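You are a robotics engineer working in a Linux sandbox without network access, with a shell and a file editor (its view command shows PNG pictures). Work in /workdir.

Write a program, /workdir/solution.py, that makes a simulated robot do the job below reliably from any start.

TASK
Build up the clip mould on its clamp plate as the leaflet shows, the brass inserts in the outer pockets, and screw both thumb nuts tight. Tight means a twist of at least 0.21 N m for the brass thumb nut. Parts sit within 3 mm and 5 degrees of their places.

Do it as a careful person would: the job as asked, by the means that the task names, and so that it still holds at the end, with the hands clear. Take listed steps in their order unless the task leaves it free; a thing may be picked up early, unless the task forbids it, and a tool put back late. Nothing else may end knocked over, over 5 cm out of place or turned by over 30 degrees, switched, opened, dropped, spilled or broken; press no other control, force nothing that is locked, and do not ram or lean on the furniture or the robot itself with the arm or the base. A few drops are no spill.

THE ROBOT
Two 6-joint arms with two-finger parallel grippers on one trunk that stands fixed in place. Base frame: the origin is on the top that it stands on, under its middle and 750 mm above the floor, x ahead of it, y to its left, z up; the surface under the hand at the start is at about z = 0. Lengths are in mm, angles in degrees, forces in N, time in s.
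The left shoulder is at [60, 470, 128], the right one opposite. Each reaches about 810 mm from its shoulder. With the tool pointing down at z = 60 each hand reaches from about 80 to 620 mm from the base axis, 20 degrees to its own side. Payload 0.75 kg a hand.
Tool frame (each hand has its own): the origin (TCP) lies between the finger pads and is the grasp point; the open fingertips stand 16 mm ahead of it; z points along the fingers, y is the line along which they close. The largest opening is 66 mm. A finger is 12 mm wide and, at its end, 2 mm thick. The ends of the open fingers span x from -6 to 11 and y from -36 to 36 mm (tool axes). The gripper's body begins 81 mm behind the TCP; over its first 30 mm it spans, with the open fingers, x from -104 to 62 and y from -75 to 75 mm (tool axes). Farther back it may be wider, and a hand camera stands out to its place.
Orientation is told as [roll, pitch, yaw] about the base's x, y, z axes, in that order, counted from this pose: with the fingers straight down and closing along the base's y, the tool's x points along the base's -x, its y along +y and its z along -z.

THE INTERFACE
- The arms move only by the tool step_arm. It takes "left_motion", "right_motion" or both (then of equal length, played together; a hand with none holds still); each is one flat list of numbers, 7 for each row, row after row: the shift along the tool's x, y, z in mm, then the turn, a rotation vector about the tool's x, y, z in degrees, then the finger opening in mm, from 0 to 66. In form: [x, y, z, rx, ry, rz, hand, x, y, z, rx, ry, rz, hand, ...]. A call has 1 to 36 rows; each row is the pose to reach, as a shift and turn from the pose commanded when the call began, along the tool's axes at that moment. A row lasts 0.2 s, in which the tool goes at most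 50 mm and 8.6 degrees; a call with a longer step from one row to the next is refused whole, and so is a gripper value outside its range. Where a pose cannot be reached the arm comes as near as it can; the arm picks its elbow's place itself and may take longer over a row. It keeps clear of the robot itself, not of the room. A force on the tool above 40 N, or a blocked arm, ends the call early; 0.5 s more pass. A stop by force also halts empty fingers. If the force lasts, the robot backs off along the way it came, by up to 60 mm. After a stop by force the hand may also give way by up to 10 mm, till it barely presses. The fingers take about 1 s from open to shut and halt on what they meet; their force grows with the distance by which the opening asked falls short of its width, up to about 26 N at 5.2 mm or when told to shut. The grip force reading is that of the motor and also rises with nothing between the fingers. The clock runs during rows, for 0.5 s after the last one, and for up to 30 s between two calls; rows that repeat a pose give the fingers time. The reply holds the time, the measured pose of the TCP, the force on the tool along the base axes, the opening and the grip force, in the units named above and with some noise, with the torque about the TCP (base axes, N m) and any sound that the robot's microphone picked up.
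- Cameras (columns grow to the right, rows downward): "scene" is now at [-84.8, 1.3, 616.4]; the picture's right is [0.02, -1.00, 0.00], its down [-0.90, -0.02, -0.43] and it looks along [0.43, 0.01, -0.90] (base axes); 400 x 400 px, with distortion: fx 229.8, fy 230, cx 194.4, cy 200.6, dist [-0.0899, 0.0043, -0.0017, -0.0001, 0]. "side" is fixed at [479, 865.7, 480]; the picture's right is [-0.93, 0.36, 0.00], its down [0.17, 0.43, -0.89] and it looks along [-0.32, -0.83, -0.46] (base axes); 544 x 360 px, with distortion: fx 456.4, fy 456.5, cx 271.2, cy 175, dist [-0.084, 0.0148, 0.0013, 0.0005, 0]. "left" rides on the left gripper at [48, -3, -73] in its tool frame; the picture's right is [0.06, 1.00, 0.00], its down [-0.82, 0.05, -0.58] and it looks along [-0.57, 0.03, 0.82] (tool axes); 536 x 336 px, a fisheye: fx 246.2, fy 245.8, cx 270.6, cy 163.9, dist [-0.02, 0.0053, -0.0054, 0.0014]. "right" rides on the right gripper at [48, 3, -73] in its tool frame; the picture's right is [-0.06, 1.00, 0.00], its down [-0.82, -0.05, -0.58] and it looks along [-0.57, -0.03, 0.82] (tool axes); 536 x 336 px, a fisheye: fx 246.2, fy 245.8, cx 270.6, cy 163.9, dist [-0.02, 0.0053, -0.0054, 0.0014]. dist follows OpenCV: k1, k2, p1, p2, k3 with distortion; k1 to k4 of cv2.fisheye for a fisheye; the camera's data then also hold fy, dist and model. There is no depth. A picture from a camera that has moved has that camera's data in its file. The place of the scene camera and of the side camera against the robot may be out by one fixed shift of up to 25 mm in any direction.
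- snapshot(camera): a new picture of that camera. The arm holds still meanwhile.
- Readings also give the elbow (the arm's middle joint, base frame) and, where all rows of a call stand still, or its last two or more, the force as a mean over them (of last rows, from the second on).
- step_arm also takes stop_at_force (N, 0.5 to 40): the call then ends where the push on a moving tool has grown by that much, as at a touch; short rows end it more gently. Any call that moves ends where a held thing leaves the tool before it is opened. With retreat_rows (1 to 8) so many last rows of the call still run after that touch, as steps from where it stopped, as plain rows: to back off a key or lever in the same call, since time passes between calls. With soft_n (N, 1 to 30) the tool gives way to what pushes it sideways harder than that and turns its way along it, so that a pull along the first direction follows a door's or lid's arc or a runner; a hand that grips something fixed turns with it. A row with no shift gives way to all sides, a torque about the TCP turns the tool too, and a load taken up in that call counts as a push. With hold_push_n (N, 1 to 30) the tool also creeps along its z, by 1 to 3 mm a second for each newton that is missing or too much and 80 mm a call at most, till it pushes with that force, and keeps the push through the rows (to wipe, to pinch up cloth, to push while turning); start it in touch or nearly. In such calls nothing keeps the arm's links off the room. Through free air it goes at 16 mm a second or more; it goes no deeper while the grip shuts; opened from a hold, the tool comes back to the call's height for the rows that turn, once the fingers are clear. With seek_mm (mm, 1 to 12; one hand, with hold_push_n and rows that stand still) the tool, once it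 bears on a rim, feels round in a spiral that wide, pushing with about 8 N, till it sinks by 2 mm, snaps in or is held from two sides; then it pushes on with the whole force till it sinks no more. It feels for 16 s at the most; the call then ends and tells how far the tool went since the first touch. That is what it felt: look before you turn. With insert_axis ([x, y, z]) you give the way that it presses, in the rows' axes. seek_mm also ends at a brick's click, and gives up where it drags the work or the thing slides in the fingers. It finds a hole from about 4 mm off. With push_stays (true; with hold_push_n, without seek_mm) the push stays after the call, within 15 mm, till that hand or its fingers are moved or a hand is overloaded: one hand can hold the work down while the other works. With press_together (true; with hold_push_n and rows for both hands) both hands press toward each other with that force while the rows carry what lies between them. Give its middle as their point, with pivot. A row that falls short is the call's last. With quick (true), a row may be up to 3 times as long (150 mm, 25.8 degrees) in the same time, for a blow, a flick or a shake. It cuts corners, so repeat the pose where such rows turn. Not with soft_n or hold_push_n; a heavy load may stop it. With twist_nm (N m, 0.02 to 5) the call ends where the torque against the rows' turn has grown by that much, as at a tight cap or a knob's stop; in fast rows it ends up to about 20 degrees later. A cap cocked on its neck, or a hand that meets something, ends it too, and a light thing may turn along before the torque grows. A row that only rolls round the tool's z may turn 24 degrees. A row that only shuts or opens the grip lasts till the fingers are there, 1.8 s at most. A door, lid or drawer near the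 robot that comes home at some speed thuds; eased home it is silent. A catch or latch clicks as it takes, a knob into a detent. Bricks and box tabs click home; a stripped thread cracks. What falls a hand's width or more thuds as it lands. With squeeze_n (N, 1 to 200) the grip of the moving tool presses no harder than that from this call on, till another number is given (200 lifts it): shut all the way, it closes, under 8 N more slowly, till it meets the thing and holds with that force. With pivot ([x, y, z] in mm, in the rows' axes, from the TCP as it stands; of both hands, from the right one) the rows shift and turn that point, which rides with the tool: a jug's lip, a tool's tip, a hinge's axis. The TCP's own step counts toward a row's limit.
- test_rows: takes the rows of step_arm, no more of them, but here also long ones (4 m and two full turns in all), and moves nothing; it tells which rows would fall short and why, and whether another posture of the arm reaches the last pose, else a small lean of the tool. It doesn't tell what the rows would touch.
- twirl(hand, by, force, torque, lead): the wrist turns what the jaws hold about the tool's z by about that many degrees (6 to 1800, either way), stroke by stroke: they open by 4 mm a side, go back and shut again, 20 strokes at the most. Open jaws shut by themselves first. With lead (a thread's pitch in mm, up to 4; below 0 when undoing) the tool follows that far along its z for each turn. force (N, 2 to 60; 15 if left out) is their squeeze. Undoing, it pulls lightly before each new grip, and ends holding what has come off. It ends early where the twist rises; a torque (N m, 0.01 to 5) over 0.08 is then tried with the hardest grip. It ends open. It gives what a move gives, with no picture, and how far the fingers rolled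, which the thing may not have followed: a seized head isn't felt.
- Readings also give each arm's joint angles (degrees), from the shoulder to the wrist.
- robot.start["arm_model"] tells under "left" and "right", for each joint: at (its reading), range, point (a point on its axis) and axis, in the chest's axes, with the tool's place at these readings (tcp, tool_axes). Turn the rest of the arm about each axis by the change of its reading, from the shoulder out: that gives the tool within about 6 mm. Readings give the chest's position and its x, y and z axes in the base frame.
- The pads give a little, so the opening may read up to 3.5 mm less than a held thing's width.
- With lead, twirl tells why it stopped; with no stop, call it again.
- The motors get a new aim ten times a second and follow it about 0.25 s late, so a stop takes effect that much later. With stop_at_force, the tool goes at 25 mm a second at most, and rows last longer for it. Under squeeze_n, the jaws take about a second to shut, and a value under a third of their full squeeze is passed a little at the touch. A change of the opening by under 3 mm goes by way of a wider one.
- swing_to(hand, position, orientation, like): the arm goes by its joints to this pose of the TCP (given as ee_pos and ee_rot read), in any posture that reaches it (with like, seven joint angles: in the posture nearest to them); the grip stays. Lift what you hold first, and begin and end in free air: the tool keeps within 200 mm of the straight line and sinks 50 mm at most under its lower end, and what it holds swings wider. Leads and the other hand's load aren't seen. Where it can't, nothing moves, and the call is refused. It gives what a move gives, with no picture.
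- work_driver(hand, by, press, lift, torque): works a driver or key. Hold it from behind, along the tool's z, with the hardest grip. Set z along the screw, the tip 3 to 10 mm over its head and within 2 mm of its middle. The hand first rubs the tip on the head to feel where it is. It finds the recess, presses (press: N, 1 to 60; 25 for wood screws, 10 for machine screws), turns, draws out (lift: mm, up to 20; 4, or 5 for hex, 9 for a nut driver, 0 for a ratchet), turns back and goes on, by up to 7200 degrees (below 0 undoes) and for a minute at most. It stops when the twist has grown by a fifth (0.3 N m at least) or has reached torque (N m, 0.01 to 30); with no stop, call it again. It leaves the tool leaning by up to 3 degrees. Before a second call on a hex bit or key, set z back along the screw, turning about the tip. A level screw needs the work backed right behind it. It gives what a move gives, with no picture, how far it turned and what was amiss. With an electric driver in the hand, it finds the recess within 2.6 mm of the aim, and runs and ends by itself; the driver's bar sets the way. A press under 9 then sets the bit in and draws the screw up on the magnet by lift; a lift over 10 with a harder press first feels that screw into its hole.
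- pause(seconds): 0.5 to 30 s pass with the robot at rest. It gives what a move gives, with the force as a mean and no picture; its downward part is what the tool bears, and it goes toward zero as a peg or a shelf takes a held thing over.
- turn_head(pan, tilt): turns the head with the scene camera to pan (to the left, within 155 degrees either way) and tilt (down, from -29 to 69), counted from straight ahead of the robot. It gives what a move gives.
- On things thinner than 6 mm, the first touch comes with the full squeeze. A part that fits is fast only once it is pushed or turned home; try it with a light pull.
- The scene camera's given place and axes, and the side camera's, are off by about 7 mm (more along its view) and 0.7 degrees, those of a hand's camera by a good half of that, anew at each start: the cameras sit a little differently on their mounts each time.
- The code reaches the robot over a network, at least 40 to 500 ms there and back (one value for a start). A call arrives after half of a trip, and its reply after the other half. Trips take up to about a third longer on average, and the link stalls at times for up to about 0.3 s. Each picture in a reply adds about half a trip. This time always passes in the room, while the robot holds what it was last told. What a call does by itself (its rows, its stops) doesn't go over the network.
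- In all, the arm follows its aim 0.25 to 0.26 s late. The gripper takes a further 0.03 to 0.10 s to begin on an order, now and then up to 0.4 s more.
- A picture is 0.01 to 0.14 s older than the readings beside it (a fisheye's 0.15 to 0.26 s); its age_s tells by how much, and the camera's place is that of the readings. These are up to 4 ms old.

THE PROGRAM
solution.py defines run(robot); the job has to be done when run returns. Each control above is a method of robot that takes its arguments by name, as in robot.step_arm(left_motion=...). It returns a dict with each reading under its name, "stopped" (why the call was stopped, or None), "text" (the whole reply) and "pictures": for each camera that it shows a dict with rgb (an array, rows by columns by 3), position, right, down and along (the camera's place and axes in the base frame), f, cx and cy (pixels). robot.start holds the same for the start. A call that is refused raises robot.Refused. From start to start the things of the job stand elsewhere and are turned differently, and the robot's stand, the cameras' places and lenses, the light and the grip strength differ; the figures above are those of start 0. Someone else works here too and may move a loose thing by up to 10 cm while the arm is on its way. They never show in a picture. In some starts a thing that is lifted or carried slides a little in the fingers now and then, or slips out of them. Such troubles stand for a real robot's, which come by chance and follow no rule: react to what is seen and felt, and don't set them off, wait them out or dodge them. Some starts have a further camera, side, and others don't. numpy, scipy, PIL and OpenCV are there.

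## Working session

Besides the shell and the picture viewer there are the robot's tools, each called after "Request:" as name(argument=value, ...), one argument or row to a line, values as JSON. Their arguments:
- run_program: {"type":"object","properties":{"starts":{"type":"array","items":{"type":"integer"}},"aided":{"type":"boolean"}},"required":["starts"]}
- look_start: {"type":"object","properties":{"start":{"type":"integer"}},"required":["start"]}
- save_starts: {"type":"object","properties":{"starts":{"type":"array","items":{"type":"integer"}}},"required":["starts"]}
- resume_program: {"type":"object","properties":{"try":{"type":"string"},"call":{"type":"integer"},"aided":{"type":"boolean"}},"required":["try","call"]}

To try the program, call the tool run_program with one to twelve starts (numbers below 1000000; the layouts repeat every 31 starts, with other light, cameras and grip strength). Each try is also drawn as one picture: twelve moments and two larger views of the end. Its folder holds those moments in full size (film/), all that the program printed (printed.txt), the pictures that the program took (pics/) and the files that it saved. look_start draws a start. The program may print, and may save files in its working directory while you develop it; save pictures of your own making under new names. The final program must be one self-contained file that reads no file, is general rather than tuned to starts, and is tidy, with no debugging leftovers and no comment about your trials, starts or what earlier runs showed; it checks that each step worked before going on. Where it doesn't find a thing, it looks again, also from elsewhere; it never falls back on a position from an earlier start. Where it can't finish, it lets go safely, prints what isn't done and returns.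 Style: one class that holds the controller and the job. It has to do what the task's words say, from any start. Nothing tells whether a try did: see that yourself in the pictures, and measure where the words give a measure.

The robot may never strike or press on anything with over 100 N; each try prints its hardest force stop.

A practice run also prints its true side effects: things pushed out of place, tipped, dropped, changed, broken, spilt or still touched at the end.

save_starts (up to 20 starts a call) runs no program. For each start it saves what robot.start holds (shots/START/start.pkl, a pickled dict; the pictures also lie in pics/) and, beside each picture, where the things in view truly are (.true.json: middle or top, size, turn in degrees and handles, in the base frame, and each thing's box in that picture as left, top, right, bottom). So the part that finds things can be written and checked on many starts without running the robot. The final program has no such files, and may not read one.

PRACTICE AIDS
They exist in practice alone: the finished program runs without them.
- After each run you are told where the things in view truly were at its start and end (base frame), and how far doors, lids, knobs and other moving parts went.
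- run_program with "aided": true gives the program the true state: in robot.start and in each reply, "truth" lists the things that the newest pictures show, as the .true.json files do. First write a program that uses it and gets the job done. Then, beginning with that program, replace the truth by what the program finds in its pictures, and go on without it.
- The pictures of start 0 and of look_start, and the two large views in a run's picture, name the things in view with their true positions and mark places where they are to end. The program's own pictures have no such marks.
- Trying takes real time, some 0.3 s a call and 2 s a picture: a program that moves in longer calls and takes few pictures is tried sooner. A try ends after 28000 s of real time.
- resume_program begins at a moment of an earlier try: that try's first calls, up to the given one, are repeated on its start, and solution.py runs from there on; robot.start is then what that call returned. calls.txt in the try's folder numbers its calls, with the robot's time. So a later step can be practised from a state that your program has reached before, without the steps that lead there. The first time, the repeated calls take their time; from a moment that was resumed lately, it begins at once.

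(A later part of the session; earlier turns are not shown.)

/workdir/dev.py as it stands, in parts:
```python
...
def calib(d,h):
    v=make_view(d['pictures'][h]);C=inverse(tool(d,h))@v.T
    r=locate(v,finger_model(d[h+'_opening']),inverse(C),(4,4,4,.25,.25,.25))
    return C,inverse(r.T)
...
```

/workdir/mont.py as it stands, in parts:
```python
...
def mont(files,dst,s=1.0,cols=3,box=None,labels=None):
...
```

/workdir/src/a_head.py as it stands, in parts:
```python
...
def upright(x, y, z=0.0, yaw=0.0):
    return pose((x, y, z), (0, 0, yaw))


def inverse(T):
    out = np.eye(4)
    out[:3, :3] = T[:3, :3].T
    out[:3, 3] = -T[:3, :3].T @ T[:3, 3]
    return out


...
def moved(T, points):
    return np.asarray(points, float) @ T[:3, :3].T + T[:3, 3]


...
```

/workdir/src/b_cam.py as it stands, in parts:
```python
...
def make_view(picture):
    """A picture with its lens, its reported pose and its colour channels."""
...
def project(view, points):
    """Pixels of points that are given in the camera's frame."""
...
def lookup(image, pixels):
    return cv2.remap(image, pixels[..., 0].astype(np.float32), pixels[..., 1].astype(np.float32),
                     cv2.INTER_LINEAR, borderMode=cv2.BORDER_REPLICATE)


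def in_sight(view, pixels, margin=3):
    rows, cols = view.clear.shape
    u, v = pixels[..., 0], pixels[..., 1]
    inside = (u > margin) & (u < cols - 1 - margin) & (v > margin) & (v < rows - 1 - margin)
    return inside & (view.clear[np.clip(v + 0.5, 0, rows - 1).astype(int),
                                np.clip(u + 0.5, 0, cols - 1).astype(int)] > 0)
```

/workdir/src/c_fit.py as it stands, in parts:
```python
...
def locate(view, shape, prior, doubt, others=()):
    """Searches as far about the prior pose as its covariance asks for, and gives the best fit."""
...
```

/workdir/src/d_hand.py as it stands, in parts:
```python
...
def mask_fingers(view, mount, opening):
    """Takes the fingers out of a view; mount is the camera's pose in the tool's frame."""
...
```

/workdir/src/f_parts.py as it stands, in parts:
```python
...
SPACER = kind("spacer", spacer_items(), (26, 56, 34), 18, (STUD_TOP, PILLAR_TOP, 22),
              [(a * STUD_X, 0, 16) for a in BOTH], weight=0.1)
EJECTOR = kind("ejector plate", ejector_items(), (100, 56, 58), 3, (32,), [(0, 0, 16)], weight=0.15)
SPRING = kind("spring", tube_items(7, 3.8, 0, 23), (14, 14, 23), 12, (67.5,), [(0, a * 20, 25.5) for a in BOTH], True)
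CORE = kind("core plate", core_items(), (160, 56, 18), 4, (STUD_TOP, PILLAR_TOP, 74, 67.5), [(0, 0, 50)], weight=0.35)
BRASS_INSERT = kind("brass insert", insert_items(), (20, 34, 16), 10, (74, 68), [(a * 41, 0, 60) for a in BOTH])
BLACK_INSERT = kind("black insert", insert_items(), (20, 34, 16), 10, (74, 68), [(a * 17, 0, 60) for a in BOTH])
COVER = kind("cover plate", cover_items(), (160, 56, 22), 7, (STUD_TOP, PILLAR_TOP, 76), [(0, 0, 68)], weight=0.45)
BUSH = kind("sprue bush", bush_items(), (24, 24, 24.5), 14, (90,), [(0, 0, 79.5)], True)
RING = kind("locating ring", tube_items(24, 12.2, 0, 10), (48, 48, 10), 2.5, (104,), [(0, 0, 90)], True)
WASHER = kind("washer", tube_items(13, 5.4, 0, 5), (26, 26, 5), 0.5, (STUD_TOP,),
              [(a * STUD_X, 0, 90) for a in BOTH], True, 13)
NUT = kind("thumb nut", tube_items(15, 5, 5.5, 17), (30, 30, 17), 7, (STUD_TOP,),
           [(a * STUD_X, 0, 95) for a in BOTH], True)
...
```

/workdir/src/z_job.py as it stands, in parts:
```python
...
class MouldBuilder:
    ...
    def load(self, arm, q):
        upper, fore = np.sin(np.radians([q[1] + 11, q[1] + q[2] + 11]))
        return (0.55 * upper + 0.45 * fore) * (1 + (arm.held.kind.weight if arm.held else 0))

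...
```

```bash
cd /workdir; grep -v "  fit" runs/018_start0*/dbg.txt | cut -c1-130
```

```text
[3] hard [79.0] z 117.9 roll -85.0 lag 0.20 open 27.0 25.4 F [ 2.5  3.8 -0.9] M [-0.07, 0.11, 0.07]
[5] step [76.0] z 117.9 roll -82.1 lag 0.32 open 27.0 24.8 F [ 4.   4.4 -0.1] M [0.03, 0.05, 0.08]
[7] step [73.0] z 117.9 roll -79.2 lag 0.39 open 27.0 25.4 F [1.4 0.6 0.4] M [0.22, -0.05, 0.1]
[9] step [70.0] z 117.9 roll -76.1 lag 0.31 open 27.0 24.7 F [-1.  -4.3  0. ] M [0.3, -0.07, 0.07]
[11] step [67.0] z 117.9 roll -73.1 lag 0.31 open 27.0 25.0 F [-0.1 -3.7 -0.1] M [0.28, -0.04, 0.12]
[13] step [65.0] z 117.9 roll -70.4 lag 0.61 open 27.0 24.7 F [ 1.1  1.  -0.4] M [0.12, -0.02, 0.14]
[15] step [62.0] z 117.9 roll -67.2 lag 0.41 open 27.0 25.2 F [1.2 2.5 0. ] M [0.03, 0.02, 0.15]
[17] step [59.0] z 117.9 roll -64.6 lag 0.81 open 27.0 25.4 F [ 2.1  2.1 -0.1] M [-0.01, 0.05, 0.18]
[19] step [57.0] z 117.9 roll -61.6 lag 0.81 open 27.0 24.2 F [1.  1.5 0.4] M [0.05, 0.02, 0.23]
[21] step [54.0] z 117.9 roll -58.8 lag 1.01 open 27.0 24.5 F [1.9 1.3 0.7] M [0.0, 0.09, 0.2]
[23] step [52.0] z 117.9 roll -55.8 lag 1.00 open 27.0 24.6 F [ 1.8  1.5 -0.7] M [0.15, 0.04, 0.27]
[25] step [50.0] z 118.0 roll -53.1 lag 1.29 open 27.0 24.6 F [1.1 0.4 0.1] M [0.12, 0.04, 0.24]
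[27] step [48.0] z 117.9 roll -50.2 lag 1.43 open 27.0 24.4 F [ 1.2  1.7 -0.5] M [0.16, 0.07, 0.31]
[29] step [46.0] z 117.8 roll -47.3 lag 1.50 open 27.3 25.2 F [-2.  -4.6 -1.8] M [0.23, -0.3, 0.4]
[31] step [45.0] z 117.9 roll -44.5 lag 1.72 open 27.3 25.7 F [-1.2 -3.7 -0.5] M [0.16, -0.17, 0.34]
[33] step [44.0] z 117.9 roll -41.7 lag 1.92 open 27.5 25.5 F [0.2 0.  0.2] M [-0.03, -0.2, 0.4]
[35] step [44.0] z 117.8 roll -38.1 lag 1.33 open 27.8 26.1 F [ 1.  -1.7  0.1] M [0.21, 0.05, 0.31]
[37] step [44.0] z 118.0 roll -35.3 lag 1.50 open 28.1 25.5 F [2.2 0.3 4.1] M [-0.09, 0.06, 0.4]
[39] step [43.0] z 117.9 roll -32.3 lag 1.52 open 28.1 26.2 F [-0.3 -4.2  0.8] M [0.06, 0.04, 0.34]
[41] step [43.0] z 118.0 roll -28.9 lag 1.11 open 28.1 25.5 F [ 0.5 -4.1  6.2] M [0.13, -0.13, 0.33]
[43] step [43.0] z 117.8 roll -26.8 lag 2.02 open 27.8 25.9 F [ 0.9 -3.4  3.1] M [-0.21, -0.03, 0.45]
[45] step [40.0] z 117.7 roll -24.3 lag 2.50 open 27.8 25.7 F [-0.1 -3.6  3.3] M [-0.22, -0.06, 0.57]
[47] step [38.0] z 117.7 roll -21.5 lag 2.73 open 27.8 25.5 F [ 0.1 -3.2  1.7] M [-0.15, -0.02, 0.64]
[49] relaxed [38.0] z 117.8 roll -21.3 lag -0.23 open 27.8 25.7 F [-1.1 -3.3  2.2] M [-0.19, -0.05, 0.04]
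[51] open [38.0] z 117.9 roll -21.3 lag -0.23 open 37.8 0.1 F [-2.1 -3.7 -2.4] M [0.2, -0.12, 0.02]
[54] undo [38.0] z 118.0 roll -22.0 lag -1.52 open 27.8 25.9 F [-3.2 -8.9  0.9] M [0.03, -0.24, -0.27]
[56] undo [39.0] z 118.0 roll -24.0 lag -1.53 open 27.3 26.4 F [-1.2 -5.5  2.9] M [-0.22, 0.12, -0.37]
[58] undo [39.0] z 118.1 roll -26.4 lag -1.12 open 27.0 26.5 F [ -5.1 -13.5  -0.7] M [0.05, -0.16, -0.29]
[60] undo [39.0] z 118.1 roll -27.8 lag -1.72 open 27.0 26.1 F [-0.4 -3.3  8.7] M [-0.33, 0.11, -0.41]
[62] undo [40.0] z 118.2 roll -29.9 lag -1.60 open 26.7 26.1 F [ 0.  -4.3  6.7] M [-0.33, 0.16, -0.33]
[64] undo [40.0] z 118.1 roll -32.1 lag -1.42 open 26.7 26.2 F [-0.3 -4.5  7.3] M [-0.34, 0.16, -0.3]
[66] undo [41.0] z 118.2 roll -34.3 lag -1.24 open 26.5 26.0 F [-0.2 -5.5  7. ] M [-0.31, 0.2, -0.3]
[68] undo [41.0] z 118.2 roll -36.2 lag -1.34 open 26.5 26.2 F [ -3.5 -11.8  -0.3] M [0.13, 0.08, -0.28]
```

```bash
cd /workdir; cat mont.py; python - <<'E'
import cv2
from mont import mont
ims=[cv2.imread(f'shots/{s}/pics/000_{h}.png') for s,h in ((1,'right'),(2,'left'),(5,'right'),(7,'right'),(9,'left'),(12,'right'),(14,'left'),(20,'right'),(23,'left'),(26,'right'),(28,'left'),(29,'right'))]
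mont(ims,'/workdir/v/a.png',1,3)
E
```

```text
import sys,cv2,numpy as np,glob
def mont(files,dst,s=1.0,cols=3,box=None,labels=None):
    ims=[]
    for i,f in enumerate(files):
        im=cv2.imread(f) if isinstance(f,str) else f
        if box: im=im[box[1]:box[3],box[0]:box[2]]
        im=cv2.resize(im,None,fx=s,fy=s,interpolation=cv2.INTER_CUBIC if s>=1 else cv2.INTER_AREA)
        l=labels[i] if labels else (f.split('/')[-1][:-4] if isinstance(f,str) else str(i))
        cv2.putText(im,l,(4,14),0,0.5,(0,255,255),1); ims.append(im)
    H=max(i.shape[0] for i in ims);W=max(i.shape[1] for i in ims)
    ims=[np.pad(i,((0,H-i.shape[0]),(0,W-i.shape[1]),(0,0))) for i in ims]
    while len(ims)%cols: ims.append(np.zeros_like(ims[0]))
    cv2.imwrite(dst,np.vstack([np.hstack(ims[i:i+cols]) for i in range(0,len(ims),cols)]))
```

View /workdir/v/a.png

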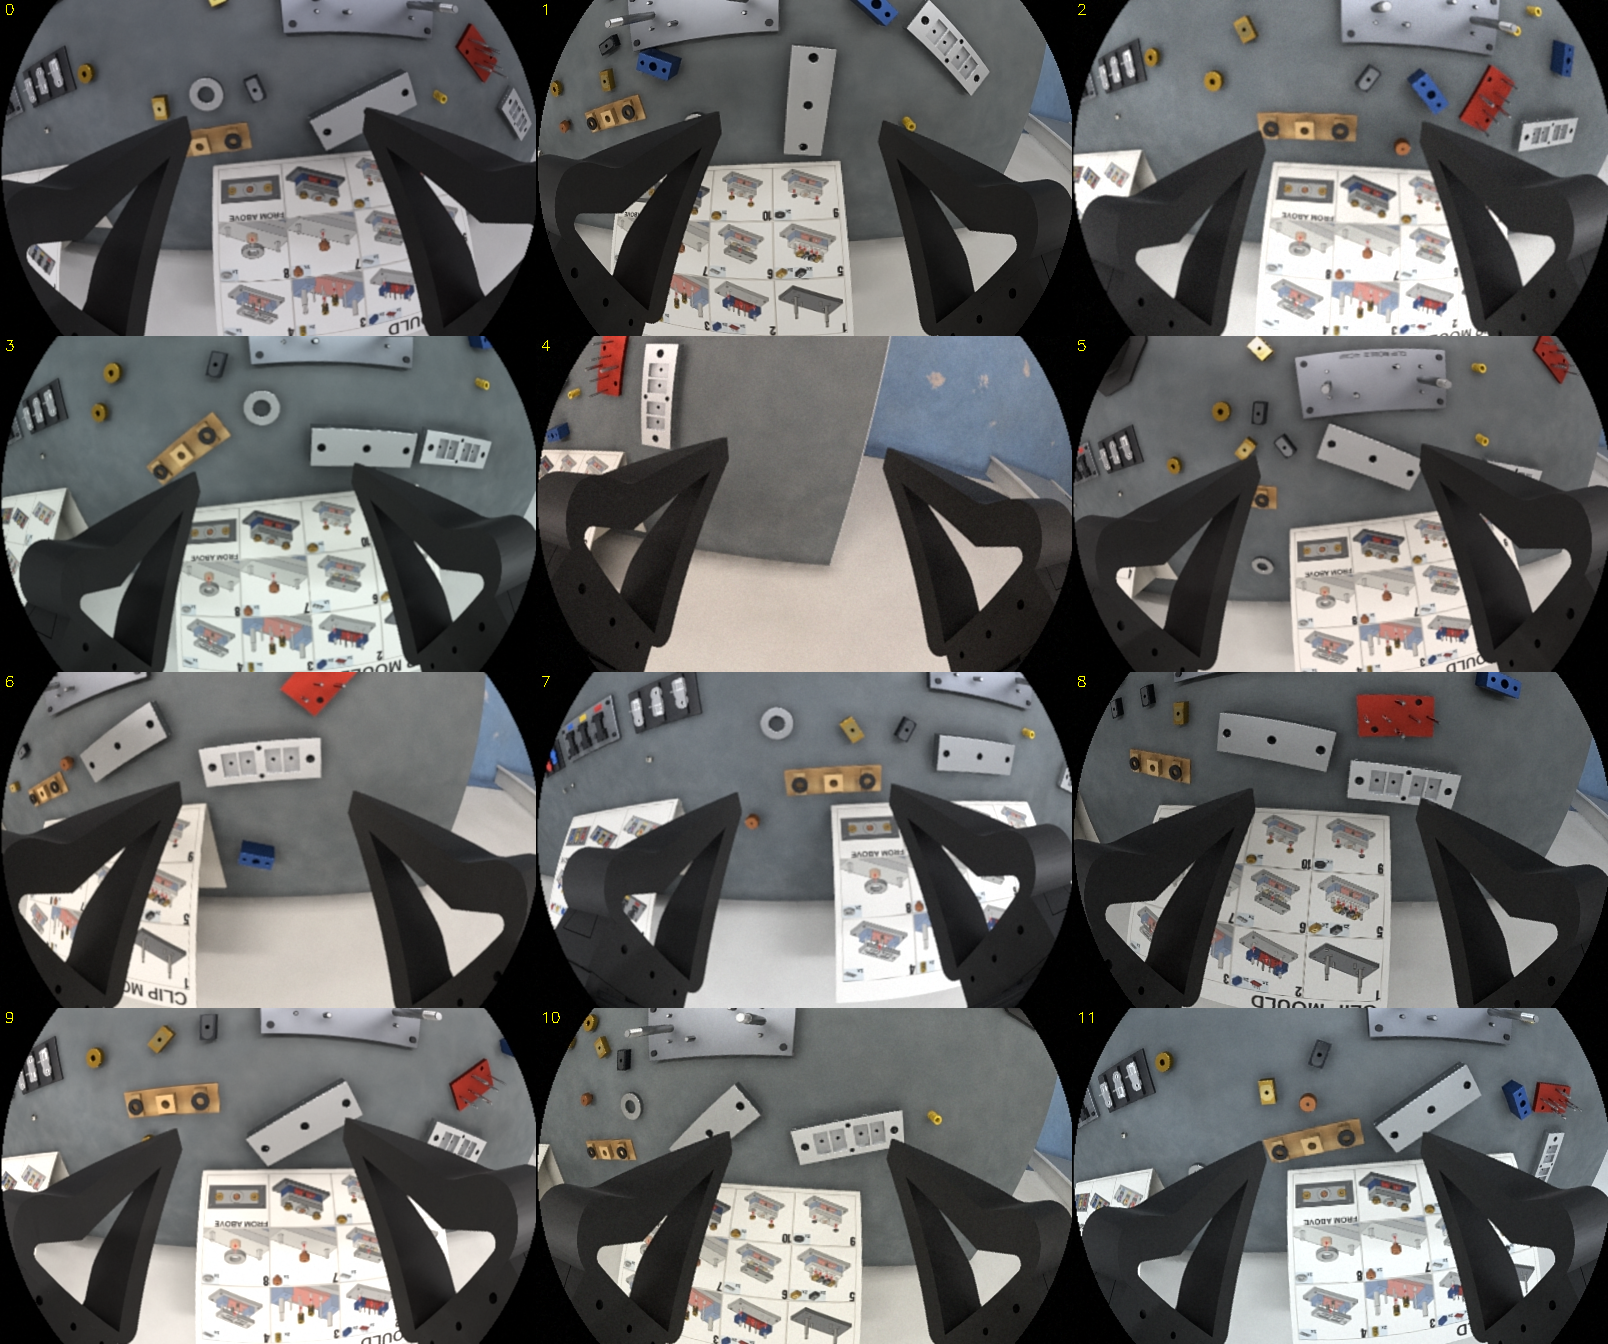

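```bash
cd /workdir; python - <<'E'
import json,glob,collections,pickle,numpy as np
c=collections.Counter()
for s in range(31):
    names={}
    for f in glob.glob(f'shots/{s}/pics/*.true.json'):
        for t in json.load(open(f))['things']: names[(t['name'],tuple(t['centre']))]=t
    for (n,_) in names: c[n]+=1
    st=pickle.load(open(f'shots/{s}/start.pkl','rb'))
    print(s,len(names),np.round(st['left_ee_pos']),np.round(st['right_ee_pos']),[(t['name'][:9],t['centre'],t['size'],t['yaw']) for t in names.values() if 'leafl' in t['name']])
print(c)
E
ls runs/018_start0/ runs/018_start0/pics | head -30; python - <<'E'
import pickle
C=pickle.load(open('/workdir/runs/018_start0/log.pkl','rb'))[0]
seen={}
for c in C:
    for t in c[2].get('truth',[]): seen[t['name']]=t
for n,t in seen.items():
    if any(k in n for k in ('leaf','wood','clip')): print(t)
E
```

```text
0 16 [337. 111. 261.] [ 317. -158.  262.] []
1 16 [330. 130. 261.] [ 330. -130.  261.] []
2 16 [331. 127. 261.] [ 264. -121.  291.] []
3 16 [322. 149. 261.] [ 316. -161.  262.] []
4 16 [272. 227. 316.] [ 300. -470.  326.] []
5 16 [278.  85. 295.] [ 321. -149.  261.] []
6 16 [340. 101. 261.] [ 321. -150.  261.] []
7 16 [302. 187. 262.] [347. -75. 260.] []
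8 16 [304. 182. 262.] [341. -98. 261.] []
9 16 [397. 470. 258.] [ 363. -380.  263.] []
10 16 [412. 360. 262.] [289. -29. 260.] []
11 16 [285. 350. 318.] [ 300. -470.  326.] []
12 16 [296. 195. 293.] [286. -52. 290.] []
13 16 [334. 120. 260.] [ 338. -106.  260.] []
14 16 [390. 321. 262.] [286. -50. 287.] []
15 16 [323. 147. 261.] [ 337. -109.  260.] []
16 16 [265. 120. 301.] [341. -96. 260.] []
17 16 [369. 448. 284.] [ 301. -470.  326.] []
18 16 [270. 107. 297.] [ 334. -118.  261.] []
19 16 [354. 327. 262.] [284. -60. 291.] []
20 16 [397. 470. 283.] [ 366. -314.  288.] []
21 16 [296. 194. 315.] [289. -28. 260.] []
22 16 [326. 138. 262.] [ 314. -165.  262.] []
23 16 [342.  96. 260.] [ 315. -162.  261.] []
24 16 [296. 195. 297.] [287. -42. 260.] []
25 16 [311. 280. 298.] [ 300. -470.  326.] []
26 16 [316. 160. 262.] [ 339. -106.  261.] []
27 16 [326. 140. 261.] [ 338. -108.  260.] []
28 16 [328. 135. 261.] [ 396. -470.  257.] []
29 16 [277. 221. 309.] [ 338. -109.  261.] []
30 16 [333. 122. 262.] [ 331. -128.  260.] []
Counter({'blue spacer block': 62, 'yellow return spring': 62, 'thick black washer': 62, 'brass core insert': 62, 'black core insert': 62, 'red ejector plate': 31, 'pocketed core plate': 31, 'cavity cover plate': 31, 'copper sprue bush': 31, 'steel locating ring': 31, 'brass thumb nut': 31})
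runs/018_start0/:
calls.txt
dbg.txt
film
film.png
log.pkl
pics
printed.txt
solution.py

runs/018_start0/pics:
540_right.json
540_right.png
542_right.json
542_right.png
544_right.json
544_right.png
546_right.json
546_right.png
548_right.json
548_right.png
550_right.json
550_right.png
552_right.json
552_right.png
554_right.json
554_right.png
556_right.json
556_right.png
558_right.json
{'name': 'wooden bush holder', 'centre': [439.0, -268.0, 9.0], 'size': [152.0, 44.0, 18.0], 'yaw': -94.0, 'tilt': 0, 'foot_top_z': [0.0, 18.0]}
{'name': 'leaflet', 'centre': [605.0, -61.0, 133.0], 'size': [420.0, 193.0, 265.0], 'yaw': -89.0, 'tilt': 0, 'foot_top_z': [0.0, 265.0]}
{'name': 'large clip base', 'centre': [284.0, -477.0, 21.0], 'size': [50.0, 22.0, 11.0], 'yaw': 2.0, 'tilt': 0, 'foot_top_z': [15.0, 26.0]}
```

```bash
cd /workdir; cat > cstat.py <<'E'
from dev import *
import collections
NAMES={'blue spacer block':SPACER,'yellow return spring':SPRING,'thick black washer':WASHER,'brass core insert':BRASS_INSERT,'black core insert':BLACK_INSERT,'red ejector plate':EJECTOR,'pocketed core plate':CORE,'cavity cover plate':COVER,'copper sprue bush':BUSH,'steel locating ring':RING,'brass thumb nut':NUT}
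def things(s):
    out={}
    for f in glob.glob(f'shots/{s}/pics/*.true.json'):
        for t in json.load(open(f))['things']: out[(t['name'],tuple(t['centre']))]=t
    return [(NAMES[t['name']],upright(*t['centre'][:2],t['foot_top_z'][0],t['yaw']),t) for t in out.values() if t['name'] in NAMES]
if __name__=='__main__':
  S=collections.defaultdict(list)
  for s in range(31):
    st=pickle.load(open(f'shots/{s}/start.pkl','rb'))
    for h in ('left','right'):
        v=make_view(st['pictures'][h]);mask_fingers(v,calib(st,h)[1],66)
        for k,T,t in things(s):
            P=inverse(v.T)@T
            if t['tilt'] or not in_sight(v,project(v,P[None,:3,3]),25).all() or np.linalg.norm(P[:3,3])>480: continue
            r=locate(v,k.shape,P,(9,9,3,1,1,.01 if k.round else 2))
            if r.share<.75 or r.count<12: continue
            top=9.5 if k is EJECTOR else k.size[2]
            a=np.linspace(0,6.28,24)
            pts=np.c_[np.cos(a)*k.size[0]*.37,np.sin(a)*k.size[1]*.37,a*0+top]
            px=project(v,moved(r.T,pts));ok=in_sight(v,px)
            if ok.mean()<.9: continue
            c=np.median(lookup(v.chan,px[None])[0],0);S[k.name].append([c[0],c[1]/c[0],c[2]/c[0]])
  for n,a in S.items():
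    a=np.array(a);print(f'{n:14}',len(a),*[np.percentile(a[:,i],[0,10,50,90,100]) for i in range(3)])
E
time python cstat.py
```

```text
spring         27 [113.91 127.28 137.43 146.   152.47] [0.12 0.17 0.22 0.25 0.28] [0.59 0.65 0.72 0.75 0.78]
core plate     22 [142.03 148.28 160.65 171.88 182.14] [0.03 0.03 0.04 0.05 0.07] [0.01 0.01 0.03 0.04 0.04]
black insert   28 [ 49.98  59.79  67.52 108.87 118.71] [0.   0.01 0.02 0.03 0.03] [-0.04 -0.02  0.    0.01  0.02]
brass insert   19 [ 82.07  93.17  99.98 149.22 155.58] [0.2  0.22 0.25 0.27 0.28] [0.53 0.54 0.59 0.63 0.64]
washer         42 [34.37 41.91 44.54 46.96 48.75] [0.07 0.08 0.1  0.15 0.23] [0.05 0.06 0.1  0.18 0.31]
cover plate    30 [126.4  132.77 148.37 154.18 156.61] [0.03 0.03 0.04 0.05 0.05] [0.01 0.03 0.04 0.05 0.05]
thumb nut      8 [ 85.16  85.81  91.99 104.17 109.04] [0.34 0.37 0.38 0.42 0.42] [0.88 0.89 0.91 0.95 0.96]
ejector plate  20 [61.33 64.45 71.71 80.55 87.96] [1.25 1.25 1.34 1.37 1.39] [0.75 0.77 0.8  0.83 0.84]
locating ring  12 [125.45 127.88 142.46 153.46 156.25] [0.04 0.04 0.05 0.05 0.06] [0.03 0.04 0.05 0.06 0.06]
spacer         18 [ 72.67  78.61  85.99 100.46 108.46] [-0.3  -0.29 -0.28 -0.26 -0.25] [-0.77 -0.76 -0.72 -0.7  -0.69]
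sprue bush     16 [ 79.64  84.15  93.66 105.9  110.19] [0.47 0.49 0.53 0.56 0.57] [0.49 0.52 0.58 0.61 0.62]
real	0m41.540s
user	0m43.944s
sys	0m3.474s
```

```bash
cd /workdir; python - <<'E'
import cv2
from mont import mont
import glob
fs=sorted(glob.glob('runs/005_start0/pics/*_right.png'))
print([f[-13:-10] for f in fs])
f2=sorted(glob.glob('runs/014_start0/pics/*_right.png'));print([f[-13:-10] for f in f2])
sel=[f for f in f2 if 355<int(f[-13:-10])<365]+[f for f in f2 if 372<int(f[-13:-10])<381]
mont(sel[:6],'/workdir/v/a.png',1,3)
E
```

```text
['000', '082', '086', '089', '095', '101', '105', '111', '114', '120', '124', '127', '133', '137', '140', '144', '149', '153', '157', '161', '164', '166', '169', '171', '173']
['265', '267', '269', '273', '275', '277', '283', '287', '289', '291', '295', '298', '300', '304', '308', '310', '312', '317', '319', '321', '328', '333', '335', '337', '341', '343', '346', '355', '359', '361', '363', '367', '369', '372', '375', '379', '381', '383', '387', '389', '391', '395', '399', '401', '403', '408', '410', '412', '416', '420', '422', '424', '428', '430']
```

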